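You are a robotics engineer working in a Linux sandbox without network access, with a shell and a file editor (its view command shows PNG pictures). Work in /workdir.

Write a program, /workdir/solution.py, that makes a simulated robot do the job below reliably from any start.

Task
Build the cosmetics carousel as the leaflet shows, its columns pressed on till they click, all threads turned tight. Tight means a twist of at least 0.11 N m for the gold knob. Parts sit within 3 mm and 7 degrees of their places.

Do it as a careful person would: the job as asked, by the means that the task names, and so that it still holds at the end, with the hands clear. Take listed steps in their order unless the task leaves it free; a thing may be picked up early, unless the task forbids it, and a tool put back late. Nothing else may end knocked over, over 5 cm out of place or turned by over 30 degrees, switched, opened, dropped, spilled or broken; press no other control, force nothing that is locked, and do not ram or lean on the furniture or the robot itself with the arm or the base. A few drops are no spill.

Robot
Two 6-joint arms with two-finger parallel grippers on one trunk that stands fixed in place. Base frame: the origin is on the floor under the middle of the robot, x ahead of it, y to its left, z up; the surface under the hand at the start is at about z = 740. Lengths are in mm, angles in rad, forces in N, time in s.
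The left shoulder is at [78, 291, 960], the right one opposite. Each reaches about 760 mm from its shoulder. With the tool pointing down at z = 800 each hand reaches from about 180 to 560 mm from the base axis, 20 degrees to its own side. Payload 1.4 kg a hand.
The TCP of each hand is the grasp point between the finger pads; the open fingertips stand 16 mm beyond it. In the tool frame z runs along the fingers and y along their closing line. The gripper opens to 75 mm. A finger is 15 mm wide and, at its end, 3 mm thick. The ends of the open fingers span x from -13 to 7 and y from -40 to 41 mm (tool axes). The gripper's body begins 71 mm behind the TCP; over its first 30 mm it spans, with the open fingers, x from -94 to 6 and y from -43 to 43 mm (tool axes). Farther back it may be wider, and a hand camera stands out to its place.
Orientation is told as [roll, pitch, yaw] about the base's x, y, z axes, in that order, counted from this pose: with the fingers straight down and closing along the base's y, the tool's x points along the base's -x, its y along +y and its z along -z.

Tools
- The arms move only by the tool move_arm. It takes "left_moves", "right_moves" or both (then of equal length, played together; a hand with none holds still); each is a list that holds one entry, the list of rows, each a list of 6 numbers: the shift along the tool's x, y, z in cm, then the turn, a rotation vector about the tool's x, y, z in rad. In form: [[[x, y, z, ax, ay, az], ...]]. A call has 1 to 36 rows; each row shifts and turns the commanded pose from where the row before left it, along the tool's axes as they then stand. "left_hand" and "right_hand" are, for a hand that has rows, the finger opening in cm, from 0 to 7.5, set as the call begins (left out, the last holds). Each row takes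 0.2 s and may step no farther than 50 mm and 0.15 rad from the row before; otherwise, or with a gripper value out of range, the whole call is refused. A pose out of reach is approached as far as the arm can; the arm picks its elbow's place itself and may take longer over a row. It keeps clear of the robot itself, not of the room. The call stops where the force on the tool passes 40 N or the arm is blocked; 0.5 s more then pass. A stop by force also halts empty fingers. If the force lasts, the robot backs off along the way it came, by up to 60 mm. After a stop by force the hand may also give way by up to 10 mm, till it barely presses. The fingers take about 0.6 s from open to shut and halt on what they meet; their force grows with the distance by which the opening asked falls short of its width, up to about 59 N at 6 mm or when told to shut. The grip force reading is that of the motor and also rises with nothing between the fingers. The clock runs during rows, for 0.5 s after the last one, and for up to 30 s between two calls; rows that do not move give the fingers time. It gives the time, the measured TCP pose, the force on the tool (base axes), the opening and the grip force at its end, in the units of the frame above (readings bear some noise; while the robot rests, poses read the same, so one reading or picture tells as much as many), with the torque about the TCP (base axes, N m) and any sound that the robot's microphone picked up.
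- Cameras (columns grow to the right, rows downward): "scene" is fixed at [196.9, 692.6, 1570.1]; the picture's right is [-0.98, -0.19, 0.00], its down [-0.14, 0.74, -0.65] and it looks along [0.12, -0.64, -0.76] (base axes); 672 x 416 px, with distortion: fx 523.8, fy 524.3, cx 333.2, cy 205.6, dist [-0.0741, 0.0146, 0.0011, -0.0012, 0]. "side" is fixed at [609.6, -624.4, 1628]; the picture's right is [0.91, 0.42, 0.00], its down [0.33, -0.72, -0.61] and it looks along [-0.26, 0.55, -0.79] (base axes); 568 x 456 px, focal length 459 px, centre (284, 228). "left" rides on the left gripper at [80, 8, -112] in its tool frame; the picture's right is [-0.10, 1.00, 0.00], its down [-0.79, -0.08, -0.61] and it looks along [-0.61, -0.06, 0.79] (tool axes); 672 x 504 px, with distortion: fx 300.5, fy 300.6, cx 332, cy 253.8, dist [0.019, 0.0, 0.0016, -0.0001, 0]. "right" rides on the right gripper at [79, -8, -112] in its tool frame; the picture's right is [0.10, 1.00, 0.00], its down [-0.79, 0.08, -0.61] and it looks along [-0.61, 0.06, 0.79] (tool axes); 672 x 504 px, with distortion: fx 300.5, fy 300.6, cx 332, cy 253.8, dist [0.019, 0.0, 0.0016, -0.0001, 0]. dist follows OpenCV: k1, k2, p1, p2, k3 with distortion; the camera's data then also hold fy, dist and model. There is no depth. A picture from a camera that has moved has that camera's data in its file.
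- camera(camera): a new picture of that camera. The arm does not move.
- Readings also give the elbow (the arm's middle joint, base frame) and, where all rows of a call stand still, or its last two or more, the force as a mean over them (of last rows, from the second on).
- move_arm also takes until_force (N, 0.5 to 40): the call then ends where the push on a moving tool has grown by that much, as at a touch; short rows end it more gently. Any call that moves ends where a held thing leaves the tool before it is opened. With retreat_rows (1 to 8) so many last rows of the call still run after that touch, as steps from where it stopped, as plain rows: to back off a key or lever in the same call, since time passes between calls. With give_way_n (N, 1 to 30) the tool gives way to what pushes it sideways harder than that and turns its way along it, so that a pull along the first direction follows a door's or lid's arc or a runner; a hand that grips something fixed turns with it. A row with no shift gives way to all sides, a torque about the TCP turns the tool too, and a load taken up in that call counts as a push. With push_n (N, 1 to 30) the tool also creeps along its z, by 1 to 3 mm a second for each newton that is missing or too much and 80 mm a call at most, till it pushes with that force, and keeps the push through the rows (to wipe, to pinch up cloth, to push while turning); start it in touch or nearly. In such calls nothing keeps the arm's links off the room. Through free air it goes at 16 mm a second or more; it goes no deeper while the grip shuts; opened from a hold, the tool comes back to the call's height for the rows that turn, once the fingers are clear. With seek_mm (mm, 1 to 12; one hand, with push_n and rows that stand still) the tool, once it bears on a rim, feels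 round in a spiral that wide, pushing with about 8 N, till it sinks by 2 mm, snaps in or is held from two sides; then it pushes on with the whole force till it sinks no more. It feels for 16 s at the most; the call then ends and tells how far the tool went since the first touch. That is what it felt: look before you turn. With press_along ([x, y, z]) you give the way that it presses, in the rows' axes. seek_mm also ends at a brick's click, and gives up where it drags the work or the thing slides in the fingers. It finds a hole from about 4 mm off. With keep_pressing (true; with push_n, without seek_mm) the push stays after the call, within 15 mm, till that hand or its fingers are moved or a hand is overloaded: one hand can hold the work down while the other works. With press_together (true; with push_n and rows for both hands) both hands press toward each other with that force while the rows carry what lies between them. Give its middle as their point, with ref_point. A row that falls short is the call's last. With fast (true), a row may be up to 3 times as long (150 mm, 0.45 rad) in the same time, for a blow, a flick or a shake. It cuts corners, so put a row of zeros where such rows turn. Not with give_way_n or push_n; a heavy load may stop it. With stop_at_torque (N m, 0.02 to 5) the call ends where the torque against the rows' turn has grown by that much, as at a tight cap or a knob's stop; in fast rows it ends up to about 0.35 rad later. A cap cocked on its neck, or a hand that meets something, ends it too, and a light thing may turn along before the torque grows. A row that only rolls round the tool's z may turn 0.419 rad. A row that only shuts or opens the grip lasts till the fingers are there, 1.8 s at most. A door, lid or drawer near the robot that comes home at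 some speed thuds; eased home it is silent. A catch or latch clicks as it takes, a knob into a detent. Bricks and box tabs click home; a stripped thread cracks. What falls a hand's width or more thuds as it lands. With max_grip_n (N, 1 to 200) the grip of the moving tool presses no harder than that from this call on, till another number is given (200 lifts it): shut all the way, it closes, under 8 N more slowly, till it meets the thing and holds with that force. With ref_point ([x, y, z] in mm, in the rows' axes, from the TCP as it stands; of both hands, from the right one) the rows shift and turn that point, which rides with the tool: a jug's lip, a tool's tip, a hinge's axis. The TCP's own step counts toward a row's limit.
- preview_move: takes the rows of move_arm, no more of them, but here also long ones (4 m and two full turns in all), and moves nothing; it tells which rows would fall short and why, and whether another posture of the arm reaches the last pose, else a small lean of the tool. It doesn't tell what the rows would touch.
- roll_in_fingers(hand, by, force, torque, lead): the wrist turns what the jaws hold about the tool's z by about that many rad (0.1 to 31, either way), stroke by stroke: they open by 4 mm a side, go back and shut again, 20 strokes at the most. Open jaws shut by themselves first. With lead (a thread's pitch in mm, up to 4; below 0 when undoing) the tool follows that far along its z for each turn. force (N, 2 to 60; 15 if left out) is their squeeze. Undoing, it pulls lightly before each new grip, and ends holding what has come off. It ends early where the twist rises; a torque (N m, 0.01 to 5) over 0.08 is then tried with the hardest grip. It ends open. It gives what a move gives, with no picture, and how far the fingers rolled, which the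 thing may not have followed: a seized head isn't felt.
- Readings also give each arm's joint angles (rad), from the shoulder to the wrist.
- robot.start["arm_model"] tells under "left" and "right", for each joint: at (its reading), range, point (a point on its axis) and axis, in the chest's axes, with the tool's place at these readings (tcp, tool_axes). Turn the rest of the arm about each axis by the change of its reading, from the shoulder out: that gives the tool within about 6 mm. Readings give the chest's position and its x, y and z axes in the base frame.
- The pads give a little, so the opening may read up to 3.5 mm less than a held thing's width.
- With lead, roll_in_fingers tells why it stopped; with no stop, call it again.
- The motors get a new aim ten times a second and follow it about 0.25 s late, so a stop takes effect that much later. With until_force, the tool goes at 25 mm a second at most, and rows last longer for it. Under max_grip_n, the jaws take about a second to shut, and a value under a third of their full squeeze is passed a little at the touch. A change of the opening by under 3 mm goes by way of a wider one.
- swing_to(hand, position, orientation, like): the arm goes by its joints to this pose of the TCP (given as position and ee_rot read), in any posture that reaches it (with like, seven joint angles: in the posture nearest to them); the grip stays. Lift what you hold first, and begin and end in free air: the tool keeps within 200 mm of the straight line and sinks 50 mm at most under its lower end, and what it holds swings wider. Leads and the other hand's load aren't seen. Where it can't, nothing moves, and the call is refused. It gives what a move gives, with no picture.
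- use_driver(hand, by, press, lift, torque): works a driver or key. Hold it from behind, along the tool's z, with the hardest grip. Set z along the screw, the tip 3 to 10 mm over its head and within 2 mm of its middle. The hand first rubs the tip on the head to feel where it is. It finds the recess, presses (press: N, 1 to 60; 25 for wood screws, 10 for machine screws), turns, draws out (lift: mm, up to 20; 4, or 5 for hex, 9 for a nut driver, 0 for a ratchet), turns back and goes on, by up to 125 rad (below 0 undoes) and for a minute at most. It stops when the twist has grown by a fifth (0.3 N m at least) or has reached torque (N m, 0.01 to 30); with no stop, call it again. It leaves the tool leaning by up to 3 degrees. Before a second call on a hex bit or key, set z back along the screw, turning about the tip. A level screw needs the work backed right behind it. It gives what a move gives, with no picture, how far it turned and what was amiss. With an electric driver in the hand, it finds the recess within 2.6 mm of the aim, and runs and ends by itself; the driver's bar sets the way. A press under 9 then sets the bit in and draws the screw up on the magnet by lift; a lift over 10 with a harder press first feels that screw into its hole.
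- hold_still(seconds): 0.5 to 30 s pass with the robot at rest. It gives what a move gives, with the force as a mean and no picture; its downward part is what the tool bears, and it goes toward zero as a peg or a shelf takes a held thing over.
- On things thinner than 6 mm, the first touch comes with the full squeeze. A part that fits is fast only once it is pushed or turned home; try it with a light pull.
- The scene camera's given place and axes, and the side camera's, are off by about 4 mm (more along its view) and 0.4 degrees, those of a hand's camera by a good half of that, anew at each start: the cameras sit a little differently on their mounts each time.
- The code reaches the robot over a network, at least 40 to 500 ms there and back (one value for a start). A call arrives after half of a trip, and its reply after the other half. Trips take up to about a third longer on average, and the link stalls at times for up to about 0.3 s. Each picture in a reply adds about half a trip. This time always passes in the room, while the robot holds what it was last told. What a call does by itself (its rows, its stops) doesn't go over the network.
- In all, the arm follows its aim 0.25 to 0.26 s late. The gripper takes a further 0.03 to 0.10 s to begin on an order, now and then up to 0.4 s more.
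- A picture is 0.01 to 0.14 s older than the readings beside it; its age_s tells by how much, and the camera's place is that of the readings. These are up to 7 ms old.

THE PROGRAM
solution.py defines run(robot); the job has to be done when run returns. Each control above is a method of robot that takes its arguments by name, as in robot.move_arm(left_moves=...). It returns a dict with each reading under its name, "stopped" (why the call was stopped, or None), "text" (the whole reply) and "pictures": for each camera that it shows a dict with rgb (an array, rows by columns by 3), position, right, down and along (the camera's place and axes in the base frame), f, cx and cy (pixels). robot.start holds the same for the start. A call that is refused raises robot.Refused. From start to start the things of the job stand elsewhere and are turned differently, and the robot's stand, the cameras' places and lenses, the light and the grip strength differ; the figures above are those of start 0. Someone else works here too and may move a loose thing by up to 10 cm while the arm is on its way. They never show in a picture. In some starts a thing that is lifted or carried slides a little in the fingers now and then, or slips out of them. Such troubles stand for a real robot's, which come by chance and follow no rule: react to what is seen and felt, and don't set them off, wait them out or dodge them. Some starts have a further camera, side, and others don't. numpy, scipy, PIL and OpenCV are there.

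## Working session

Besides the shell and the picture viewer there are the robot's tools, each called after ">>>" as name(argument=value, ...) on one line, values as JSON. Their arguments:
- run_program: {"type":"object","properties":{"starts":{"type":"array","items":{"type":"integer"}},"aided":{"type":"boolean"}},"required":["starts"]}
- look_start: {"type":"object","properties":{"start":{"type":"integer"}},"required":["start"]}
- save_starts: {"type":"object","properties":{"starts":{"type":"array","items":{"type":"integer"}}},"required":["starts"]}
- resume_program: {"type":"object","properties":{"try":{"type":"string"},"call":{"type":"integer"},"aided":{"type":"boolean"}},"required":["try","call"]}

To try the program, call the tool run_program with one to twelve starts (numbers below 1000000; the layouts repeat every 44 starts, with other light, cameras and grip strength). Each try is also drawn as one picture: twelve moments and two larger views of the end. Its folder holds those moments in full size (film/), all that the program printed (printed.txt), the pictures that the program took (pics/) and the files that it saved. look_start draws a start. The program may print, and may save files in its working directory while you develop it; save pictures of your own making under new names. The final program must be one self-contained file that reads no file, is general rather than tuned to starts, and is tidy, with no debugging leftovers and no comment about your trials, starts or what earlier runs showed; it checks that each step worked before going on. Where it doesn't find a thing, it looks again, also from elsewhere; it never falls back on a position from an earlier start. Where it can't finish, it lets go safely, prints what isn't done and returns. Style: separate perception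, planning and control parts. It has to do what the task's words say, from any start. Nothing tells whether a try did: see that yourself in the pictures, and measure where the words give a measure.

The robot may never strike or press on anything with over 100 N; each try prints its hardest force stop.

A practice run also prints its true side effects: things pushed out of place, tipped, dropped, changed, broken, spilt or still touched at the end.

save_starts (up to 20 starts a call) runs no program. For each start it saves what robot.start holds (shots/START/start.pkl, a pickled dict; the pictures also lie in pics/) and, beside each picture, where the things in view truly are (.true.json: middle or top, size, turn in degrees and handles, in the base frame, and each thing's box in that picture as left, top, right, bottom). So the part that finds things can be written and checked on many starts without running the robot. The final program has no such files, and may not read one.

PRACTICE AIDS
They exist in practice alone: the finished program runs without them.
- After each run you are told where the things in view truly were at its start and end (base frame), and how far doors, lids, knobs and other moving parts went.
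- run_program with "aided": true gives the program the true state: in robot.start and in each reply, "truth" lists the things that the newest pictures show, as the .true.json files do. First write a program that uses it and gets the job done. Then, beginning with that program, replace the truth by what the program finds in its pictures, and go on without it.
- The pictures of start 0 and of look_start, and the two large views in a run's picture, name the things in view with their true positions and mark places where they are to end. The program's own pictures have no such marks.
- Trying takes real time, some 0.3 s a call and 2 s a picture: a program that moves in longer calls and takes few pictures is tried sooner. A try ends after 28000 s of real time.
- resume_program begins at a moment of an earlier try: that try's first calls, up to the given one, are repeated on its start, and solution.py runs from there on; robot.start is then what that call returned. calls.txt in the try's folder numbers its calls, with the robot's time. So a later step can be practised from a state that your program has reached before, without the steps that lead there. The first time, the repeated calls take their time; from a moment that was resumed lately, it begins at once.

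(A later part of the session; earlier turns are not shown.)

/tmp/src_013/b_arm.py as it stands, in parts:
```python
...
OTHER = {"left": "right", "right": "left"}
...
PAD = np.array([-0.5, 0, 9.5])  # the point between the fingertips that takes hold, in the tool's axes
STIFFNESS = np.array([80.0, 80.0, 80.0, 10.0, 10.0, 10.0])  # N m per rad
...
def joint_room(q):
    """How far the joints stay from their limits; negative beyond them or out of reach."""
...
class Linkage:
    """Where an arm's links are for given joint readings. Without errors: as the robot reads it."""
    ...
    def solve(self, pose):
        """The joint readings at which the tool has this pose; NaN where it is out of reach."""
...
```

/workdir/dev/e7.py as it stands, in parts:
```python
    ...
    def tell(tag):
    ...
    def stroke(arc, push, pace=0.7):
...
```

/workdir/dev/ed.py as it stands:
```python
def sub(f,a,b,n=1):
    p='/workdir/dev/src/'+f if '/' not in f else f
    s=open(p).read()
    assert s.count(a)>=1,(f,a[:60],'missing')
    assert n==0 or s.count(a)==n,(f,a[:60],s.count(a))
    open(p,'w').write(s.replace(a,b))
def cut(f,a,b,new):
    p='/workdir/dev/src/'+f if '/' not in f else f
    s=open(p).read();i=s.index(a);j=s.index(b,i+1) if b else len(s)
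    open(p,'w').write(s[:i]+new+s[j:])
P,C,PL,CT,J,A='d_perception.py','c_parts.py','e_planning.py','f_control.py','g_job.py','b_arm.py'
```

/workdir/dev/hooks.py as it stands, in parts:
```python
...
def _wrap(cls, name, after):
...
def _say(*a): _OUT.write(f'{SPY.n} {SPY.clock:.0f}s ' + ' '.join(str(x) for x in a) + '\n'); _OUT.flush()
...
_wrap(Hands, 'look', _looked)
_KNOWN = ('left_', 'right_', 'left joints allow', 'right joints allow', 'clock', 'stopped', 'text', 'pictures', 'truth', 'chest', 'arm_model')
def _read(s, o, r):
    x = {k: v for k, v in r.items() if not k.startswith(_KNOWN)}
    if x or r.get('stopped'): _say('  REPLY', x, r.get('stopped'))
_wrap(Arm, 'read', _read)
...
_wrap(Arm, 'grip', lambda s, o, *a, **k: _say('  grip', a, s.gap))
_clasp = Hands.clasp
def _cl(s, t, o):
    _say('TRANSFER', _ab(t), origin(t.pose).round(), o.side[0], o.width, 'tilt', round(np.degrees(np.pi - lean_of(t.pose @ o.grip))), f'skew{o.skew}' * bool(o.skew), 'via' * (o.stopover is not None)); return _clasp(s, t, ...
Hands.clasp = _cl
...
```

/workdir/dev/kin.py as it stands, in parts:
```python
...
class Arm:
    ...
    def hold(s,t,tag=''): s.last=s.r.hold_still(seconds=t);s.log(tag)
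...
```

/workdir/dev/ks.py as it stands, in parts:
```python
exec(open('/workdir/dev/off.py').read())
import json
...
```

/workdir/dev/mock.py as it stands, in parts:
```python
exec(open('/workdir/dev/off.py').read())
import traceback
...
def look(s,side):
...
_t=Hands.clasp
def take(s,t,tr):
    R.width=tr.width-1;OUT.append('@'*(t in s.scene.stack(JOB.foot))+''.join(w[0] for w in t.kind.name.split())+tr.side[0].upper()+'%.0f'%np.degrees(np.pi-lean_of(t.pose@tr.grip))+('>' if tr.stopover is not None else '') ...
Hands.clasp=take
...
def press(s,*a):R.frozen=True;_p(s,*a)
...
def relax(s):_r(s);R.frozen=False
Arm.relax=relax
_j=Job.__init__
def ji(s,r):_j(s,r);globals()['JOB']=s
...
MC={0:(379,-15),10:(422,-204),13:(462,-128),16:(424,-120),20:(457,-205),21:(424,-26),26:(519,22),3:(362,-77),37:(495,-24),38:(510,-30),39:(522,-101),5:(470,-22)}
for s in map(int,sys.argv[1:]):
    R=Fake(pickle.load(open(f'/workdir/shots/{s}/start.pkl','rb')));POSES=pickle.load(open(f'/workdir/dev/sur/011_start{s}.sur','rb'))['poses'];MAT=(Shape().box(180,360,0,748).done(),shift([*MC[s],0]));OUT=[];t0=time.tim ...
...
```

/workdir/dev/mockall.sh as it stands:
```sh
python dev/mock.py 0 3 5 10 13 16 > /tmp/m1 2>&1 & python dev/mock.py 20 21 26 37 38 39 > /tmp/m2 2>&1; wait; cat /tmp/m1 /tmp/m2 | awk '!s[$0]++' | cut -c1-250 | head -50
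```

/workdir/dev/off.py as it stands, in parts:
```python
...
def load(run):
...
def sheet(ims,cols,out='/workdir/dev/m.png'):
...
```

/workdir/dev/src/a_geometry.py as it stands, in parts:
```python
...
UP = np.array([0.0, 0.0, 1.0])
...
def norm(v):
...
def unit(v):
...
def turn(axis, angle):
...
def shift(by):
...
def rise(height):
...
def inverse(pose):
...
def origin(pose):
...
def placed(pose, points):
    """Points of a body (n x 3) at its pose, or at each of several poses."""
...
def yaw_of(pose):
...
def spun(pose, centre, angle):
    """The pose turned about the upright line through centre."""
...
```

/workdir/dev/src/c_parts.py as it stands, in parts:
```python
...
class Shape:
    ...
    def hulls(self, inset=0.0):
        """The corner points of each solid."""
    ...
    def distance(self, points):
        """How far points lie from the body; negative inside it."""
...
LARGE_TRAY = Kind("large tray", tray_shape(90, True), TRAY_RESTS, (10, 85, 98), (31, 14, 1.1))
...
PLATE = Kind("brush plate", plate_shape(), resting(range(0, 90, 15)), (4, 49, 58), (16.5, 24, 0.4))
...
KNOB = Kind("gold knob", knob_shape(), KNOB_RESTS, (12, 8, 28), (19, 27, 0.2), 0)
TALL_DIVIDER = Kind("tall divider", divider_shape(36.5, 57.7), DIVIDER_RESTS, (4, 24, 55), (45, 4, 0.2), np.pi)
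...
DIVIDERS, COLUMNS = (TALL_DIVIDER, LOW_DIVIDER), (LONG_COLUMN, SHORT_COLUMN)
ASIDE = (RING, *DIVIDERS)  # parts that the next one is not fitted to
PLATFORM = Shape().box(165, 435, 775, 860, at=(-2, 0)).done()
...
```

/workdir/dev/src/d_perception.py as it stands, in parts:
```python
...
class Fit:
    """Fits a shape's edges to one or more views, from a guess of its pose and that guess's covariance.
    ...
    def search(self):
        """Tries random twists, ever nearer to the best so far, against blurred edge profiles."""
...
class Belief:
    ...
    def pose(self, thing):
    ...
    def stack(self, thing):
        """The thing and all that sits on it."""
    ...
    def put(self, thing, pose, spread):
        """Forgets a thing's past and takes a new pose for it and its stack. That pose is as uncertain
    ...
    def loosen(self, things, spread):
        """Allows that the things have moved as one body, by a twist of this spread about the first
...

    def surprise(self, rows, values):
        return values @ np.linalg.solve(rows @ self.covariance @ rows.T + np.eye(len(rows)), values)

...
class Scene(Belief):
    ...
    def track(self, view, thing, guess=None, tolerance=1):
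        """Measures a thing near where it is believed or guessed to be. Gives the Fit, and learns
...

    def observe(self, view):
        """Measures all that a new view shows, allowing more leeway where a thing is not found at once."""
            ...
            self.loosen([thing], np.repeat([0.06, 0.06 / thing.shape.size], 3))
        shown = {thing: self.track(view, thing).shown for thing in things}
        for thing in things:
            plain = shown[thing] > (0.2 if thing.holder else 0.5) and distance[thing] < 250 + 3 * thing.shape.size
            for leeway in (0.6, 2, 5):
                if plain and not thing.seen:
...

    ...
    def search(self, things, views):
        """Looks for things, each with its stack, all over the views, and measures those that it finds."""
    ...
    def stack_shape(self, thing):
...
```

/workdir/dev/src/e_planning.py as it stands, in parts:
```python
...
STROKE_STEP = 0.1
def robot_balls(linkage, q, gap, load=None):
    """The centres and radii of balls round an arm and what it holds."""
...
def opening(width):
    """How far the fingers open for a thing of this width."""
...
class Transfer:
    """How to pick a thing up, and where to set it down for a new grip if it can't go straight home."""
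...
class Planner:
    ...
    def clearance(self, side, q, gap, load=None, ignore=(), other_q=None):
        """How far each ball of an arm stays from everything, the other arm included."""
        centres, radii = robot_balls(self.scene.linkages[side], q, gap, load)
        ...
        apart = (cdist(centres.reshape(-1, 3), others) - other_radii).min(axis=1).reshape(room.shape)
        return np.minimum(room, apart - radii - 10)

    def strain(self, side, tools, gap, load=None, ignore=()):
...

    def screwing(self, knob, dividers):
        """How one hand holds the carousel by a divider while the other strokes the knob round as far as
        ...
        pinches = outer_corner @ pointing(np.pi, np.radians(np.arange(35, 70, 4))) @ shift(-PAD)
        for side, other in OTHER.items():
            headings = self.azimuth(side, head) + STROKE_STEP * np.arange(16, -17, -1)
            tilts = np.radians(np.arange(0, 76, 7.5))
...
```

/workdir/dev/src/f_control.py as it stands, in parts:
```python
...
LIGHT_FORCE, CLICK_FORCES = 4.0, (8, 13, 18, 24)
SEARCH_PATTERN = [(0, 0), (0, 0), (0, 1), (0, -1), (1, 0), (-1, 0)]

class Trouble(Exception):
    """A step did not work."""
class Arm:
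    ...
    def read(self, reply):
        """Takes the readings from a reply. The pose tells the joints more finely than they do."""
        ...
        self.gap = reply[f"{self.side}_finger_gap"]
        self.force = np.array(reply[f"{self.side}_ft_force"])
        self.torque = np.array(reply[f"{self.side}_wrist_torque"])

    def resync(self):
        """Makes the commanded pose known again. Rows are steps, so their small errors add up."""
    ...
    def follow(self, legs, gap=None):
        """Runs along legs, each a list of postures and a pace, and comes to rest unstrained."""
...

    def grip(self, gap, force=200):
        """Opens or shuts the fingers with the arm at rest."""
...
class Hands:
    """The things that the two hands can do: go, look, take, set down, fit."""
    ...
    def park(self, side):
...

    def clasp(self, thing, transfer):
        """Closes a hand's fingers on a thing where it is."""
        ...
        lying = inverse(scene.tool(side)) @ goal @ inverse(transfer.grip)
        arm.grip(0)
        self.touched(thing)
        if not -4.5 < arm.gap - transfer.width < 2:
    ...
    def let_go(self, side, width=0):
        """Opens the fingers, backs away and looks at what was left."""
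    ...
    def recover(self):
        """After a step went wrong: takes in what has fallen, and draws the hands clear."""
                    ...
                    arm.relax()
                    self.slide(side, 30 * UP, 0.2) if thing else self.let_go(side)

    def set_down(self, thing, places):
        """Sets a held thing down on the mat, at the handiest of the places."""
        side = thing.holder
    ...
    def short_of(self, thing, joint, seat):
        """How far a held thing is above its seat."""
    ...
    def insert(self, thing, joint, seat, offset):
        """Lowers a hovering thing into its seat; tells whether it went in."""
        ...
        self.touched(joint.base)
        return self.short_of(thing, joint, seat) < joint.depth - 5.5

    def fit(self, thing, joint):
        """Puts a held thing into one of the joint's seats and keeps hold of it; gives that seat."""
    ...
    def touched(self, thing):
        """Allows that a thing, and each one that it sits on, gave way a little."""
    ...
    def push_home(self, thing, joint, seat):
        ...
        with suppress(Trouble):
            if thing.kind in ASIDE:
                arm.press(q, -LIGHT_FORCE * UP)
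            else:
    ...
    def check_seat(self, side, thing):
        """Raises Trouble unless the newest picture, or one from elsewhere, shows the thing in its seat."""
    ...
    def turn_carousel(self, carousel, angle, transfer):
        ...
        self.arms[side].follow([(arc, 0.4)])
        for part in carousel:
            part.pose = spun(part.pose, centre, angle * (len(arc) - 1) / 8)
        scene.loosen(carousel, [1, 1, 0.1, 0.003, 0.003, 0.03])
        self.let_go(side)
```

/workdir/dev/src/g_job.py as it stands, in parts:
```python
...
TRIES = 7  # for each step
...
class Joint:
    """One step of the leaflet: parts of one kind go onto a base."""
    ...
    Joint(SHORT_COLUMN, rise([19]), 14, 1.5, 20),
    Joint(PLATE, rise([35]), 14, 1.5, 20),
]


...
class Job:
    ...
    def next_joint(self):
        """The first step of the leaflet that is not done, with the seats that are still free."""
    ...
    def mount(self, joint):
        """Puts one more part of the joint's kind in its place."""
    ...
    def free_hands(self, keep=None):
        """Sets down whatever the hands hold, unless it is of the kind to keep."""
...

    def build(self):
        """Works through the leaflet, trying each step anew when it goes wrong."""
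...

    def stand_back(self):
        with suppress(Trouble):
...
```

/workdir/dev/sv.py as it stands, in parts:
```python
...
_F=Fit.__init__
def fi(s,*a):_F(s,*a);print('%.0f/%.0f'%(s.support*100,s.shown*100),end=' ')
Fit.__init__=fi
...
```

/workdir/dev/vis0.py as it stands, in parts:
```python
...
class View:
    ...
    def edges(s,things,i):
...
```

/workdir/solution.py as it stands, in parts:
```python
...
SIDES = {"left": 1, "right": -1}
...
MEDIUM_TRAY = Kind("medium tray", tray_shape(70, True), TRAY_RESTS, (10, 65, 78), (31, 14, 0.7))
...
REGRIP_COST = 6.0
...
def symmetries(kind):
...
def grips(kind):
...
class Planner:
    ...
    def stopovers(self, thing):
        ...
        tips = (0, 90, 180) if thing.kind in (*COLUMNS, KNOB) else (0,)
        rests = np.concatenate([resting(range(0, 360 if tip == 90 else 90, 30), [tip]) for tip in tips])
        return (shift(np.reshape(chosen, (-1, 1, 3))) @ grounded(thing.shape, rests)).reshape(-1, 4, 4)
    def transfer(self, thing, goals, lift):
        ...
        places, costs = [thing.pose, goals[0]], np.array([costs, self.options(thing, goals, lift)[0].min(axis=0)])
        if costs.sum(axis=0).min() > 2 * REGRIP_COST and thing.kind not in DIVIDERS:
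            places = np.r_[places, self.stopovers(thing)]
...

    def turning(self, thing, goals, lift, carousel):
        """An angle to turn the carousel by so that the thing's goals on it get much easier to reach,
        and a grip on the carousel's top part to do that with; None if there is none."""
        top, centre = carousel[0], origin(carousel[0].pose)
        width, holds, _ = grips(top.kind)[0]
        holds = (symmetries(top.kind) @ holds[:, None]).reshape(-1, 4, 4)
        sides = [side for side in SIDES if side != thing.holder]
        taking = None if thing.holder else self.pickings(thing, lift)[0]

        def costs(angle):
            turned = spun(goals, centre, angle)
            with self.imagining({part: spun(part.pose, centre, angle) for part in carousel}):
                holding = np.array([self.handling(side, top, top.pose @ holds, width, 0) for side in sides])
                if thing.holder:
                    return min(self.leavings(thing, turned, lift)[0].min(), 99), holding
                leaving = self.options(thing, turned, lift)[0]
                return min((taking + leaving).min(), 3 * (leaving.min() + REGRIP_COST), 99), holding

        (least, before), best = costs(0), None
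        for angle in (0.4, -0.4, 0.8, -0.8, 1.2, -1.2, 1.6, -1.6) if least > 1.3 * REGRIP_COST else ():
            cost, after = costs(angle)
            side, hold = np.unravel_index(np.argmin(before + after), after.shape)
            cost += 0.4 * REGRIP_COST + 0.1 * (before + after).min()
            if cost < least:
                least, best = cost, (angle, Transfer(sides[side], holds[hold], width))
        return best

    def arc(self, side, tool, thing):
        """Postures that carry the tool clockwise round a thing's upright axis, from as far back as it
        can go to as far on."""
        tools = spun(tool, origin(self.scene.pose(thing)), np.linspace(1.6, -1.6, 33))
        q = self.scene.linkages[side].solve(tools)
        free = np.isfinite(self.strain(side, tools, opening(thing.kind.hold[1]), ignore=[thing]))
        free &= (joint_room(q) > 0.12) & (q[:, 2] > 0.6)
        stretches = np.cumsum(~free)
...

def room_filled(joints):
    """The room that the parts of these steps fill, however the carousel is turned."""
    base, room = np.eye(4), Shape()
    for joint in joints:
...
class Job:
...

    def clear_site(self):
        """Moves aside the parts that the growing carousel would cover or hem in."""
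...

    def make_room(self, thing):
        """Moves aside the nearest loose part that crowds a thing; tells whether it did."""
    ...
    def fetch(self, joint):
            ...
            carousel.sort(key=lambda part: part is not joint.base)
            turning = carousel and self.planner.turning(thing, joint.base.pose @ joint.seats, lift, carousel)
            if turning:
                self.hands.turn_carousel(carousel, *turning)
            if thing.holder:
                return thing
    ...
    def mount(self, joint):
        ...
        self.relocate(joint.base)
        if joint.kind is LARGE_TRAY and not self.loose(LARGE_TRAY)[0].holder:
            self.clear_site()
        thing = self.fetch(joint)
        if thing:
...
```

```bash
cd /workdir && python - <<'E'
import sys;sys.path.insert(0,'/workdir/dev')
from ed import *
sub(PL,'''        return np.minimum(room, apart - radii - 10)
''','''        as_read = robot_balls(self.scene.arms[side].nominal, q, gap, load)[0]
        return np.min([room, apart - radii - 10, PLATFORM.distance(as_read) - radii - 5], axis=0)
''')
sub(PL,'"""How far each ball of an arm stays from everything, the other arm included."""','"""How far each ball of an arm stays from everything, and from where the robot would stop it as too\n        near itself."""')
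sub(CT,'SEARCH_PATTERN =','''THREAD_LENGTH, THREAD_TURN = 7.3, 38.0  # how far the knob sinks on its stud, and in how many rad
SCREWING_GRIP, TIGHTENING_GRIPS = 14, (21, 23, 25, 27, 29)  # these slip before the thread can strip
TIGHT = 0.14  # N m
SEARCH_PATTERN =''')
sub(CT,'''    def grip(self, gap, force=200):''','''    def stroke(self, postures, push, pace):
        """Turns what the fingers hold while pushing it down; gives the twist that this took at the end."""
        self.load = -push
        self.follow([(postures, pace)])
        twist = STIFFNESS * (postures[-1] - self.q) @ (postures[-1] - postures[-2]) / STROKE_STEP
        self.load = 0.0
        self.relax()
        return twist

    def grip(self, gap, force=200):''')
sub(CT,'''        self.force = np.array(reply[f"{self.side}_ft_force"])
        self.torque = np.array(reply[f"{self.side}_wrist_torque"])
''','')
sub(CT,'''    def clasp(self, thing, transfer):''','''    def clasp(self, thing, transfer, force=200):''')
sub(CT,'''        arm.grip(0)
        self.touched(thing)''','''        arm.grip(0, force)
        self.touched(thing)''')
sub(CT,'''        return self.short_of(thing, joint, seat) < joint.depth - 5.5
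''','''        if thing.kind is KNOB:
            arm.press(seated, -LIGHT_FORCE * UP)
            arm.relax()
            self.look(side)
        return self.short_of(thing, joint, seat) < max(2, joint.depth - 5.5)
''')
sub(CT,'''            if thing.kind in ASIDE:
                arm.press''','''            if thing.kind in (*ASIDE, KNOB):
                arm.press''')
open('/workdir/dev/src/'+CT,'a').write('''    def stroking(self, side, knob, turns):
        """The postures in which a hand holds the knob with each of the tool's turns."""
        head = placed(knob.base.pose @ knob.seat, [KNOB.hold[0] * UP])[0]
        postures = self.scene.linkages[side].solve(shift(head) @ turns @ shift(-PAD))
        if np.sum(joint_room(postures) > 0.03) < 2:
            raise Trouble("the gold knob is out of reach")
        return postures[joint_room(postures) > 0.03]

    def turn_knob(self, side, knob, turns, start, grip, push, pace):
        """Takes the open hand back round the knob to one of the turns, grips, and strokes on through the
        rest of them. Gives the twist at the end of that stroke."""
        arm, postures = self.arms[side], self.stroking(side, knob, turns[start:])
        arm.resync()
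        arm.follow([(postures[norm(postures - arm.q).argmin()::-1], 0.95)])
        arm.grip(0, grip)
        if arm.gap < KNOB.hold[1] - 4.5:
            raise Trouble("the fingers did not close on the gold knob")
        twist = arm.stroke(postures, push, pace)
        arm.grip(opening(KNOB.hold[1]))
        self.touched(knob)
        self.scene.loosen([knob], [0.3, 0.3, 1, 0.005, 0.005, 0])
        self.look(side)
        knob.seat = rise(np.clip((inverse(knob.base.pose) @ knob.pose)[2, 3], KNOB_SEAT, KNOB_SEAT + THREAD_LENGTH))
        if knob.lost:
            raise Trouble("the gold knob is not on its stud")
        return twist

    def screw_on(self, knob, divider, hold, turns):
        """Holds the carousel by a divider, screws the knob down with the other hand and turns it tight."""
        side, middle = OTHER[hold.side], len(turns) // 2
        self.park(side)
        self.clasp(divider, hold)
        self.scene.put(knob, knob.base.pose @ knob.seat, [0.7, 0.7, 1, 0.01, 0.01, 0])
        grip = inverse(knob.pose) @ shift(placed(knob.pose, [KNOB.hold[0] * UP])[0]) @ turns[middle] @ shift(-PAD)
        self.clasp(knob, Transfer(side, grip, KNOB.hold[1]), SCREWING_GRIP)
        to_go = (knob.seat[2, 3] - KNOB_SEAT) / THREAD_LENGTH
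        if to_go > 0.7:  # turned back first, it drops square into the thread
            self.arms[side].stroke(self.stroking(side, knob, turns[middle::-1]), 2, 0.7)
        self.arms[side].grip(opening(KNOB.hold[1]))
        angle = THREAD_TURN * to_go + 4
        for grip in TIGHTENING_GRIPS:
            for _ in np.arange(0, angle, STROKE_STEP * (len(turns) - 1)):
                self.turn_knob(side, knob, turns, 0, SCREWING_GRIP, 3, 0.85)
            self.arms[side].follow([(self.stroking(side, knob, turns[:middle:-1]), 0.95)])
            twist = self.turn_knob(side, knob, turns[:middle + 4], middle - 3, grip, 1, 0.25)
            if twist > TIGHT and knob.seat[2, 3] < KNOB_SEAT + 2.5:
                break
            angle = 2 * np.pi
        else:
            raise Trouble("the gold knob does not get tight")
        self.let_go(side)
        self.let_go(hold.side)
        self.check_seat(hold.side, divider)

''')
s=open('/workdir/dev/src/'+CT).read().replace('        self.let_go(side)\n\n\n    def stroking','        self.let_go(side)\n\n    def stroking');open('/workdir/dev/src/'+CT,'w').write(s+'\n')
sub(CT,'THREAD_LENGTH, THREAD_TURN = 7.3, 38.0  # how far the knob sinks on its stud, and in how many rad\n','KNOB_SEAT = 20.2  # its height on the brush plate\nTHREAD_LENGTH, THREAD_TURN = 7.3, 38.0  # how far it sinks on its stud, and in how many rad\n')
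sub(J,'''    Joint(PLATE, rise([35]), 14, 1.5, 20),
''','''    Joint(PLATE, rise([35]), 14, 1.5, 20),
    Joint(KNOB, rise([KNOB_SEAT + THREAD_LENGTH]), 3.5, 1.0, 0),
''')
cut(J,'    def build(self):','    def stand_back','''    def tighten(self):
        built = self.scene.stack(self.foot)
        knob = next(part for part in built if part.kind is KNOB)
        if knob.lost:
            knob.base = None
            raise Trouble("the gold knob has come off")
        plan = self.planner.screwing(knob, [part for part in built if part.kind is TALL_DIVIDER])
        if plan is None:
            raise Trouble("the hands can't both hold the carousel and turn the gold knob")
        self.hands.screw_on(knob, *plan)

    def build(self):
        """Works through the leaflet, trying each step anew when it goes wrong."""
        tries = Counter()
        while True:
            joint = self.next_joint()
            step = joint and (joint.base, joint.kind, len(joint.seats))
            tries[step] += 1
            if tries[step] > TRIES:
                raise Trouble(f"the {joint.kind.name} is not in its place" if joint else "the gold knob is not tight")
            try:
                if not joint:
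                    return self.tighten()
                self.free_hands(keep=joint.kind if tries[step] % 3 or joint.kind in DIVIDERS else None)
                self.mount(joint)
            except Trouble as trouble:
                print(f"Trying again: {trouble}.")
                self.hands.recover()

''')
# spin tracking
sub(P,'''        shown = {thing: self.track(view, thing).shown for thing in things}
''','''        shown = {thing: self.track(view, thing).shown for thing in things}
        if self.follow_spin(view):
            shown = {thing: self.track(view, thing).shown for thing in things}
''')
sub(P,'''    def observe(self, view):''','''    def follow_spin(self, view):
        """Finds out whether the carousel has spun on its foot, which its round edges don't tell."""
        tray = next(thing for thing in self.things if thing.kind is LARGE_TRAY)
        if not tray.base:
            return False
        carousel, shape = self.stack(tray), self.stack_shape(tray)
        tangent = unit(np.cross(UP, shape.edges[:, :3]))
        shape.edges = shape.edges[(np.abs(np.sum(tangent * shape.edges[:, 3:6], axis=1)) < 0.99)
                                  & (np.sum(shape.edges[:, 6:9] * shape.edges[:, 9:12], axis=1) < 0.5)]
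        doubt, bodies = np.diag([1, 1, 1, 0.005, 0.005, 0.06]) ** 2, self.bodies(but=carousel)
        unspun = Fit(shape, tray.pose, doubt, [view], bodies)
        if unspun.shown < 0.3 or unspun.support > 0.55:
            return False
        fits = [Fit(shape, pose, doubt, [view], bodies) for pose in tray.pose @ turn(Z, np.radians(range(-40, 41, 10)))]
        best = max(fits, key=lambda fit: fit.support)
        if best.support < max(0.55, unspun.support + 0.15):
            return False
        self.spin(carousel, yaw_of(inverse(tray.pose) @ best.pose))
        return True

    def observe(self, view):''')
sub(P,'''    def surprise(self, rows, values):''','''    def spin(self, things, angle):
        """Takes in that the things have turned about the first one's axis."""
        centre = origin(things[0].pose)
        for thing in things:
            thing.pose = spun(thing.pose, centre, angle)
        self.loosen(things, [1, 1, 0.1, 0.003, 0.003, 0.03])

    def surprise(self, rows, values):''')
sub(CT,'''        for part in carousel:
            part.pose = spun(part.pose, centre, angle * (len(arc) - 1) / 8)
        scene.loosen(carousel, [1, 1, 0.1, 0.003, 0.003, 0.03])
''','''        scene.spin(carousel, angle * (len(arc) - 1) / 8)
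''')
H='/workdir/dev/hooks.py'
sub(H,"def _read(s, o, r):\n","def _read(s, o, r):\n    s.force = np.array(r[s.side + '_ft_force']); s.torque = np.array(r[s.side + '_wrist_torque'])\n")
sub(H,"_clasp = Hands.clasp","_wrap(Belief, 'spin', lambda s, o, t, a: _say('SPIN', round(a * 57)))\n_wrap(Arm, 'stroke', lambda s, o, *a: _say('TOR', round(o * 100), round(s.torque[2] * 100)))\n_wrap(Hands, 'turn_knob', lambda s, o, side, k, *a: _say('KNOB', k.seen, origin(inverse(k.base.pose) @ k.pose) - [0, 0, KNOB_SEAT]))\n_clasp = Hands.clasp")
sub(H,"def _cl(s, t, o):","def _cl(s, t, o, *a):")
sub(H,"return _clasp(s, t, o)","return _clasp(s, t, o, *a)")
sub(H,"_KNOWN = ('left_',","_KNOWN = ('stops so far', 'left_',")
M='/workdir/dev/mock.py'
sub(M,"def take(s,t,tr):","def take(s,t,tr,*a):");sub(M,"return _t(s,t,tr)","return _t(s,t,tr,*a)")
sub(M,"_j=Job.__init__","_k=Hands.turn_knob\ndef tk(s,side,k,*a):k.pose=k.base.pose@rise(KNOB_SEAT);_k(s,side,k,*a);return .2\nHands.turn_knob=tk\n_j=Job.__init__")
E
grep -n "\.force\|\.torque" dev/src/*.py; sh dev/mockall.sh
```

```text
Trying again: the hands can't both hold the carousel and turn the gold knob.
Not done: the gold knob is not tight.
0 17 cpu 711 s 265 73 grR8 ltL8 tdL0 tdL0 tdR8 tdL15 lcR12 mtR7 ldL8 ldR7 ldR7 ldR7 scR22 stR37 scL23 bpR23 gkR16
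The carousel is built.
3 32 cpu 1170 s 425 103 grR1 scR8> scL0> ltL15 tdR0 tdR8 tdL8 tdR0 lcR0 mtR7 ldL8 ldR7 ldR0 ldR0 scR7 stL14 scR15 bpR15 gkR14 @tdL43 @gkR30
5 18 cpu 1186 s 430 104 grR23 ltL15 tdL8 tdL8 tdL23 tdL23 lcR45> lcR30 mtR30 ldL15 ldR22 ldL22 ldL30 scR37 stL24 scR38 bpR45 gkL36 @tdR43 @gkL45
   pick l [ 286. -249.  752.] ..................[O30]
   pick r [ 286. -249.  752.] ...[O10][O10][O29][O29][O19][O19][O21][O22][O32][O32][O32].....
   place l [ 437. -172.  859.] .............l+++++
   place r [ 437. -172.  859.] [C55]++++++++++++++++++
   place l [ 437. -172.  859.] ................+++
   place r [ 437. -172.  859.] ........b++++++++++
   place l [ 450. -227.  859.] ................+++
   place r [ 450. -227.  859.] ........b++++++++++
Trying again: no hand can bring the low divider to its place.
Not done: the low divider is not in its place.
10 18 cpu 460 s 184 55 grR1 ltR23 tdR0 tdR0 tdR0 tdR0 lcR30> lcR37 mtR15 ldR7 ldR0 ldR7
13 19 cpu 1101 s 404 101 grR8 scR35> ltL38 tdR0 tdR0 tdR8 tdR15 lcR22 mtR15 ldR15 ldR15 ldR7 ldR7 scR7 stR30 scR15 bpR23 gkR41 @tdL43 @gkR38
   pick l [ 649. -271.  736.] ................................................
   pick r [ 649. -271.  736.] ...............[O23][O23][O23][O34][O34][O34][O34][O33][O50][O50][O50][O50][O50][O49][O49][O49][O49][O32][O31][O31].............
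   place l [ 428. -117.  991.] ..............++b............++++++.............
   place r [ 428. -117.  991.] ..............++++++++b...b++++++++.............
Trying again: no hand can bring the gold knob to its place.
Not done: the gold knob is not in its place.
16 48 cpu 662 s 257 77 grR0 ltL30 tdR0 tdR0 tdR7 tdR7 lcR8 mtR15 ldR7 ldR7 ldR7 ldR7 scR15 stR23 scR32> scL37 bpR15
   pick l [ 642. -316.  748.] ...................
   pick r [ 642. -316.  748.] ...............[C52][C52][C52][O54]
   place l [ 462. -208.  764.] ..............l++[O32][O32]
   place r [ 462. -208.  764.] [O23][O23]+++++++++++++++[O31][O31]
Trying again: the small tray is nowhere to be seen.
Not done: the small tray is not in its place.
20 78 cpu 939 s 358 123 lcR32> grR29 ltR38 tdR0 tdR8 tdR0 tdR0 lcR30 mtR15 ldR15 ldR15 ldR7 ldR0 scR22
   pick l [ 290. -175.  752.] [O10][O9][O9][O29][O29][O29][O20]+++b[O31][O31][O31][O31][O31][O32][O30][O30]
   pick r [ 290. -175.  752.] ...b+++++++[O32][O32][O31][O31]....
   place l [519.  17. 859.] ...................
   place r [519.  17. 859.] .............++++++
21 12 cpu 520 s 194 58 grR15 ltL23 tdL15 tdR15 tdL15 tdR23 lcR37 mtR30 @mtR30 ldR15 @mtR37 ldR15 ldR23
26 16 cpu 1189 s 431 106 grR37 scL45> ltL23 tdL15 tdL15 tdL30 tdL38 lcL53 mtR30 ldL23 ldL30 ldL38 ldR15 scR53 stL30 scL38 bpR45 gkL34 @tdR43 @gkL52
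   pick l [614. 189. 765.] ......[O33][O33][O33][O33][O33][O31][O31][O31]........................[O26][O9][O9][O23]......
   pick r [614. 189. 765.] ............[O32][O32]..................................
   place l [489. -29. 991.] ..............+++b+b.........++++++.............
   place r [489. -29. 991.] ...............+++++b.......+++++++.............
37 45 cpu 796 s 298 86 grR15 ltL23 tdL15 tdR15 tdR30 tdL30 lcL23 mtR23 ldR15 ldL23 ldR30 ldR30 scL53> scR44> scL23 stL30 scR30 bpR30
   pick l [733. -34. 736.] ...............................[O32][O32]...............
   pick r [733. -34. 736.] .............................[O9][O31][O31][O31]...............
   place l [574. -19. 991.] ..............................l++++.............
   place r [574. -19. 991.] ..............b...............+++++.............
38 35 cpu 753 s 279 79 grR30 ltL37 tdL30 tdR30 tdL45 tdR45 lcL37 mtR45 ldL30 ldR37 ldL45 ldR45 scR45 stL45 scR45> scR23 @scR45 bpR45
   pick l [ 636. -281.  772.] ................................................
   pick r [ 636. -281.  772.] ......[O49][O49][O49][O49][O49][O32][O32][O32][O32].....................[O23][O23]..........
```

```bash
cd /workdir && cat dev/slab.py | head -40; grep -ln preview dev/e*.py; python - <<'E'
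import pickle
d=pickle.load(open('/workdir/dev/slab.pkl','rb'));print(type(d),len(d),str(d[0])[:400])
E
```

```text
import sys;sys.path.insert(0,'.')
from solution import *
import re,glob
L=pickle.load(open('runs/011_start0/log.pkl','rb'));D=[]
for e in L:
    if e['call']=='preview_move':
        t=e['out']['text'];m=re.search(r'fall short: row ([\d, ]+)',t)
        rows=[int(x) for x in m.group(1).replace(',',' ').split()] if m else []
        if rows and 'body' in t and rows[0]>1:D.append((e['T'][rows[0]-1],e['gap'],len(rows)))
        elif rows:pass
print(len(D))
for T,g,n in D[:0]:print(origin(T),g)
pickle.dump(D,open('dev/slab.pkl','wb'))
R=[]
for f in sorted(glob.glob('runs/011*/log.pkl')):
    L=[e for e in pickle.load(open(f,'rb')) if e.get('follow') and len(e['aims'])>7]
    for side in SIDES:
        E=[e for e in L if e['side']==side]
        for e in E:R.append(np.r_[(e['aims'][-2]-e['q'])*1e3,gravity_load(e['q']),(e['q']-e['aim'])*1e3,np.abs(e['aims'][-2]-e['aims'][-7])])
R=np.array(R)
for j in range(6):
    for s in(1,-1):
        k=(R[:,j]*s>0)&(R[:,18+j]>.03);x=np.abs(R[k,6+j]);y=R[k,j]*s;c=np.linalg.lstsq(np.c_[x*0+1,x],y,rcond=None)[0];print(j+1,s,k.sum(),c,np.std(y-c[0]-c[1]*x).round(1),'load',np.percentile(x,[0,50,100]),'err',R[k,12+j].mean().round(1),R[k,12+j].std().round(1))
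def hand(gap):
    r=[]
    for s in(1,-1):
        for x,z,t in((1,11,3),(-7,11,3),(1,0,3.5),(-15,0,3.5),(0,-16,4.5),(-14,-16,4.5),(-27,-16,4.5),(-3,-38,8),(-21,-38,8),(-39,-38,8),(-6,-60,12),(-30,-60,12),(-54,-60,12)):r.append((x,s*(gap/2+t),z,t))
        for x in(9,-97):r.append((x*1+(0 if x>0 else 12),s*34,-80,12))
        r.append((-40,s*30,-84,15))
    r+=[(9,0,-80,12),(-85,0,-90,18),(-44,0,-120,31),(-44,0,-166,33),(85,-8,-119,15),(55,-5,-120,6),(25,-3,-120,6)]
    return np.array(r,float)
from scipy.optimize import least_squares
def dist(p,full=False):
    o=[]
    for T,g,n in D:
        H=hand(g);P=placed(T,H[:,:3]);d=np.stack([P[:,0]-p[0],np.maximum(P[:,2]-p[1],p[2]-P[:,2]),np.abs(P[:,1])-p[3]],1);s=norm(np.maximum(d,0))+np.minimum(d.max(1),0)-H[:,3]
        s2=norm(P[:,:2]-[60,-300])-p[4]-H[:,3]+1e3*(P[:,2]<p[1])
        o.append((min(s.min(),s2.min()),s.argmin() if s.min()<s2.min() else -1))
    return np.array(o) if full else np.array(o)[:,0]
r=least_squares(dist,[155,885,800,430,50],loss='soft_l1',f_scale=4);print(r.x);o=dist(r.x,True)
dev/e1.py
dev/e4.py
dev/e5.py
<class 'list'> 101 (array([[-9.77219301e-02,  9.94811506e-01, -2.82929827e-02,
         1.87000000e+02],
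       [ 9.55567177e-01,  1.01735286e-01,  2.76660987e-01,
        -1.56931838e+02],
       [ 2.78103927e-01,  0.00000000e+00, -9.60550991e-01,
         7.97770140e+02],
       [ 0.00000000e+00,  0.00000000e+00,  0.00000000e+00,
         1.00000000e+00]]), 0, 7)
```

```bash
cd /workdir && python - <<'E'
exec(open('/workdir/dev/off.py').read())
import re
L=pickle.load(open('runs/011_start0/log.pkl','rb'));R={}
lk=Linkage('right')
for e in L:
    if e['call']=='preview_move':
        t=e['out']['text'];m=re.search(r'fall short: row ([\d, ]+)',t)
        rows=[int(x) for x in m.group(1).replace(',',' ').split()] if m else []
        if rows and 'body' in t and rows[0]>1:
            o=[]
            for T in e['T'][rows[0]-2:rows[0]]:
                c,r=robot_balls(lk,lk.solve(T),e['gap']);d=PLATFORM.distance(c)-r;o.append(d.min())
            R.setdefault(int(d.argmin()),[]).append('%.0f/%.0f'%tuple(o))
for k in sorted(R):print(k,*R[k])
E
```

```text
9 -2/-3
13 3/2 -5/-9
17 -5/-11
27 -0/-7 0/-7 -3/-3
28 -2/-9 1/1 -6/-13 -8/-15 -3/-5
31 -2/-9 -12/-19 -14/-21 -17/-24 -12/-19 -1/-1 -11/-18 2/-5 -17/-24 -10/-17 -18/-23 4/-3 6/-1 5/-2
32 -3/-8 -2/-5 -4/-11 -9/-13 -8/-15 -1/-8 -2/-9 -1/-8 4/4 4/-3 -4/-4 -1/-8 -1/-8 -12/-16 -7/-12 3/-4 3/-4 -3/-10 2/-5
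33 1/-6 -2/-8 1/-1 -2/-9
35 2/-5 -1/-6
37 1/-6 2/-4 3/-4 4/-3
40 6/-1 1/-3 6/-1
41 1/-5
43 4/-3 7/0 3/-3 4/-2 1/-5 -0/-7
46 1/-3 4/-2 6/-0 8/1 1/-5 21/15 4/-3 8/1 4/-3 5/0 2/-5 4/-3 3/-1
49 15/10 -0/-4 4/-1 1/-6 -3/-7 -0/-7 -2/-2 -3/-10 2/-5
50 -3/-3
51 3/-4 -3/-6
53 2/-4 0/-6
56 6/-1 6/-1 5/-2 -1/-5 2/-5
59 8/1 3/-2
62 9/9 7/-0
```

```bash
cd /workdir && python - <<'E'
import sys;sys.path.insert(0,'/workdir/dev')
from ed import *
sub(PL,"PLATFORM.distance(as_read) - radii - 5]","PLATFORM.distance(as_read) - radii - 5 * (radii < 15)]")
open('/workdir/dev/e8.py','w').write('''
_tk = Hands.turn_knob
def _tk2(s, side, knob, turns, start, grip, push, pace):
    out = _tk(s, side, knob, turns, start, grip, push, pace)
    if grip > SCREWING_GRIP and out > TIGHT and int(SPY.start['left_position'][0] * 10) % 2:
        for g in (10, 30, 45, 200):
            _say('STRIP', g); _tk(s, side, knob, turns, start, g, push, pace)
    return out
Hands.turn_knob = _tk2
''')
E
(python dev/mock.py 0 10 & python dev/mock.py 21; wait) | awk '!s[$0]++' | cut -c1-200; cat dev/src/*.py dev/hooks.py dev/e8.py > solution.py; python -c "import solution"; rm -f trace.txt; cat dev/rp.py; python dev/rp.py 013_start0 60 110 | tail -12 | cut -c1-200
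```

```text
   pick l [ 290. -175.  752.] [O10][O9][O9][O29][O29][O29][O23]+++b+[O32][O31][O31][O31][O32][O30][O30]
   pick r [ 290. -175.  752.] ...b++++++++[O32][O31][O31]....
   place l [539. -24. 859.] .............l+++++
   place r [539. -24. 859.] .............++++++
Trying again: no hand can bring the low divider to its place.
Not done: the low divider is not in its place.
21 11 cpu 483 s 183 53 grR15 ltL23 tdL15 tdR15 tdL15 tdR23 lcR37 mtR30 ldR15 ldR15 ldL22
Trying again: the hands can't both hold the carousel and turn the gold knob.
Not done: the gold knob is not tight.
0 14 cpu 685 s 260 74 grR8 ltL8 tdL0 tdL0 tdR8 tdL15 lcR12 mtR7 ldR15 ldR7 ldR7 ldR7 scR22 stL15 scL23 bpR23 gkR16
   pick l [ 286. -249.  752.] ..................[O30]
   pick r [ 286. -249.  752.] ...[O10][O10][O29][O29][O19][O19][O21][O22][O32][O32][O32].....
   place l [ 437. -172.  859.] .............l+++++
   place r [ 437. -172.  859.] [C55]++++++++++++++++++
   place l [ 437. -172.  859.] ................+++
   place r [ 437. -172.  859.] ........b++++++++++
   place l [ 450. -227.  859.] ................+++
   place r [ 450. -227.  859.] ........b++++++++++
10 17 cpu 460 s 184 55 grR1 ltR23 tdR0 tdR0 tdR0 tdR0 lcR30> lcR37 mtR15 ldR7 ldR0 ldR7
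# rp.py RUN from to [v]: replays the logged looks with the present tracker
exec(open('/workdir/dev/sh.py').read())
run=sys.argv[1];a,b=map(int,sys.argv[2:4]);V=len(sys.argv)>4
L=load(run);E=[e for e in L if 'state' in e and a<=e['n']<=b];sc=restore(L,E[0]).scene
ab=lambda t:''.join(w[0] for w in t.kind.name.split())[:2]+str(sc.things.index(t))
_t=Scene.track;REC={};COL={}
def tr(s,v,t,*a,**k):
    v.last=None;f=_t(s,v,t,*a,**k)
    if v.last and v.last[1]:COL.setdefault(ab(t)[:2],[]).append((v.last[0],e['n']))
    REC.setdefault(t,[]).append((f.support,f.shown,f.spread,t.seen));return f
Scene.track=tr
S=[];t0=time.time();miss={}
for e in E[1:]:
    st=e['state']
    for k in SIDES:vars(sc.arms[k]).update(st['arms'][k])
    for t,(p,h,b,seat,seen,m) in zip(sc.things,st['things']):
        if h!=t.holder:
            t.holder,t.base,t.seat=h,None if b is None else sc.things[b],seat
            if t.base:
                if t.kind in(RING,LARGE_TRAY) and run<'014':t.seat=rise(4.)@seat
                Hands.touched(types.SimpleNamespace(scene=sc),t.base)
            sc.put(t,p if h or not t.base else t.base.pose@t.seat,[0.8,0.5,0.7,0.012,0.03,0.012] if h else [1,1,1.5,.03,.03,.04])
    REC.clear();view=sc.view(e['side'],pic(run,e,e['side']));sc.observe(view)
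    R={t:r for t,r in REC.items() if r[0][1]>.3 and norm(origin(sc.pose(t))-view.eye)<250+3*t.shape.size}
    for t,r in R.items():
        S.append((r[0][3],r[-1][3],r[-1][0]))
        if not r[0][3]:miss[ab(t)[:2]]=miss.get(ab(t)[:2],0)+1
    if V:print(e['n'],' '.join(ab(t)+'*'*bool(t.holder)+':'+'>'.join('%.0f%s'%(x[0]*100,'' if x[3] else '!') for x in r)+'(%.0f)'%r[0][2] for t,r in R.items()))
print(run,len(E),'looks',len(S),'first, final, support',np.mean(S,0).round(3).tolist(),'%.1fs'%((time.time()-t0)/len(E)),miss)
print('  ',' '.join('%s:%s@%d'%(k,','.join('%.0f'%x for x in np.percentile(np.array(v)[:,0]*100,[0,10,50])),min(v)[1]) for k,v in COL.items()))
013_start0 10 looks 96 first, final, support [0.99, 0.99, 0.879] 0.1s {'td': 1}
   
```

```bash
cd /workdir && cat > dev/top.py <<'E'
# top.py N : mock run, then a top view of the belief
import sys;A=sys.argv[1:];sys.argv=sys.argv[:1];ims=[]
S=open('/workdir/dev/mock.py').read();i=S.index('for s in map(int');exec(S[:i]);why=lambda *a:0
def top(sc,k=.6):
    im=np.full((int(640*k),int(1000*k),3),255,np.uint8);px=lambda p:np.round(np.c_[420-p[:,1],780-p[:,0]]*k).astype(np.int32)
    for sh,T in [sc.mat]+sc.bodies():
        for h in sh.hulls():cv2.polylines(im,[cv2.convexHull(px(placed(T,h)))],True,{'gold':(255,0,0),'bamboo':(0,0,255),'pink':(200,0,200)}.get(sh.colour,(90,90,90)))
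    return im
for a in A:
    sys.argv[1:]=[a];exec(S[i:]);ims.append(top(JOB.scene))
sheet(ims,min(3,len(ims)))
E
python dev/top.py 0 10 21 >/dev/null
```

```text
(no output)
```

View /workdir/dev/m.png

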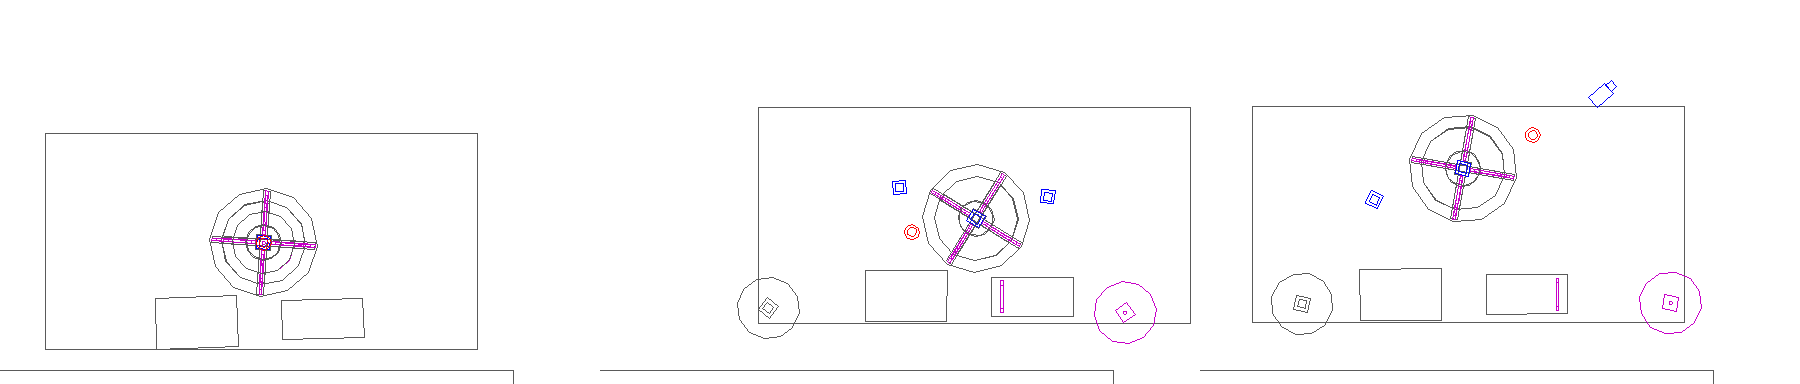

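```bash
cd /workdir && python - <<'E'
import sys;sys.path.insert(0,'/workdir/dev')
from ed import *
sub(PL,"        for side, other in OTHER.items():\n            headings","        pinches = np.concatenate(symmetries(TALL_DIVIDER)[:, None] @ pinches)\n        for side, other in OTHER.items():\n            headings")
cut(PL,'    def turning(self','    def screwing(','''    def turning(self, thing, goals, lift, carousel):
        """The first part of a turn of the carousel that makes the thing's goals on it much easier to
        reach, and a grip on the carousel's top part to do that with; None if there is none."""
        top, centre = carousel[0], origin(carousel[0].pose)
        width, holds, _ = grips(top.kind)[0]
        holds = np.concatenate(symmetries(top.kind)[:, None] @ holds)
        sides = [side for side in SIDES if side != thing.holder]
        taking = None if thing.holder else self.pickings(thing, lift)[0]

        def turned(angle):
            return self.imagining({part: spun(part.pose, centre, angle) for part in carousel})

        def reaching(angle):
            with turned(angle):
                if thing.holder:
                    return self.leavings(thing, spun(goals, centre, angle), lift)[0].min()
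                leaving = self.options(thing, spun(goals, centre, angle), lift)[0]
                return min((taking + leaving).min(), 3 * (leaving.min() + REGRIP_COST))

        def holding(angle):
            with turned(angle):
                return np.array([self.handling(side, top, top.pose @ holds, width, 0) for side in sides])

        if reaching(0) < 1.3 * REGRIP_COST:
            return None
        whole = min(np.arange(-7, 8) * 0.42, key=lambda angle: reaching(angle) + abs(angle) + 2 * bool(angle))
        for angle in whole / np.arange(1, 5) if whole and np.isfinite(reaching(whole)) else ():
            costs = holding(0) + holding(angle / 2) + holding(angle)
            if costs.min() < 8 * REGRIP_COST:
                side, hold = np.unravel_index(costs.argmin(), costs.shape)
                return angle, Transfer(sides[side], holds[hold], width)
        return None

''')
sub(PL,"        if costs.sum(axis=0).min() > 2 * REGRIP_COST and thing.kind not in DIVIDERS:","        if costs.sum(axis=0).min() > (8 if thing.kind in DIVIDERS else 2) * REGRIP_COST:")
sub(PL,"range(0, 360 if tip == 90 else 90, 30)","range(0, 360 if tip == 90 or thing.kind in DIVIDERS else 90, 30)")
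cut(J,'    def clear_site(self):','    def make_room','''    def clear_site(self, kinds):
        """Moves aside the parts of these kinds that the growing carousel would cover or hem in."""
        for count, joint in enumerate(LEAFLET):
            for thing in self.loose(joint.kind) if joint.kind in kinds else ():
                with suppress(Trouble):
                    self.relocate(thing)
                tower = room_filled(LEAFLET[:count + (joint.kind in DIVIDERS)]), self.foot.pose
                if not thing.lost and self.planner.in_the_way(thing, tower):
                    self.move_aside(thing)

''')
sub(J,'''        if joint.kind is LARGE_TRAY and not self.loose(LARGE_TRAY)[0].holder:
            self.clear_site()
''','''        if not self.loose(joint.kind)[0].holder:
            self.clear_site(CLEARED_BEFORE.get(joint.kind, ()))
''')
sub(J,'''

def room_filled''','''CLEARED_BEFORE = {LARGE_TRAY: (*COLUMNS, MEDIUM_TRAY, SMALL_TRAY, PLATE, KNOB), MEDIUM_TRAY: (LOW_DIVIDER,)}


def room_filled''')
sub(J,'''            turning = carousel and self.planner.turning(thing, joint.base.pose @ joint.seats, lift, carousel)
            if turning:
                self.hands.turn_carousel(carousel, *turning)
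''','''            for _ in range(4 if carousel else 0):
                turning = self.planner.turning(thing, joint.base.pose @ joint.seats, lift, carousel)
                if not turning:
                    break
                self.hands.turn_carousel(carousel, *turning)
''')
E
(python dev/mock.py 0 10 3 & python dev/mock.py 21 26 13; wait) | awk '!s[$0]++' | cut -c1-220; cat dev/src/*.py dev/hooks.py dev/e8.py > solution.py
```

```text
The carousel is built.
21 20 cpu 1225 s 458 110 grR15 ltL23 tdL15 tdR15 tdL15 tdR23 lcR37 mtR30 ldR15 ldR15 ldL22 ldR0> ldR30 scL30 stR38 scR29> scR38 bpR37 gkR37 @tdL43 @gkR45
26 16 cpu 1189 s 431 106 grR37 scL45> ltL23 tdL15 tdL15 tdL30 tdL38 lcL53 mtR30 ldL23 ldL30 ldL38 ldR15 scR53 stL30 scL38 bpR45 gkL34 @tdR43 @gkL52
13 19 cpu 1101 s 404 101 grR8 scR35> ltL38 tdR0 tdR0 tdR8 tdR15 lcR22 mtR15 ldR15 ldR15 ldR7 ldR7 scR7 stR30 scR15 bpR23 gkR41 @tdL43 @gkR38
0 15 cpu 1108 s 407 99 grR8 ltL8 tdL0 tdL0 tdR8 tdL15 lcR12 mtR7 ldR15 ldR7 ldR7 ldR7 scR22 stL15 scL23 bpR23 gkR16 @tdL43 @gkR30
10 18 cpu 1106 s 405 102 grR1 ltR23 tdR0 tdR0 tdR0 tdR0 lcR30> lcR37 ldR0> mtR15 ldR7 ldR0 ldR7 ldR7 scR8 stR15 scR15 bpR15 gkR26 @tdL55 @gkR30
3 26 cpu 1144 s 419 103 grR1 scR8> scL0> ltL15 tdR0 tdR8 tdL8 tdR0 lcR0 mtR7 ldR15 ldR7 ldR0 ldR0 scR7 stL14 scR15 bpR15 gkR14 @tdL43 @gkR30
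```

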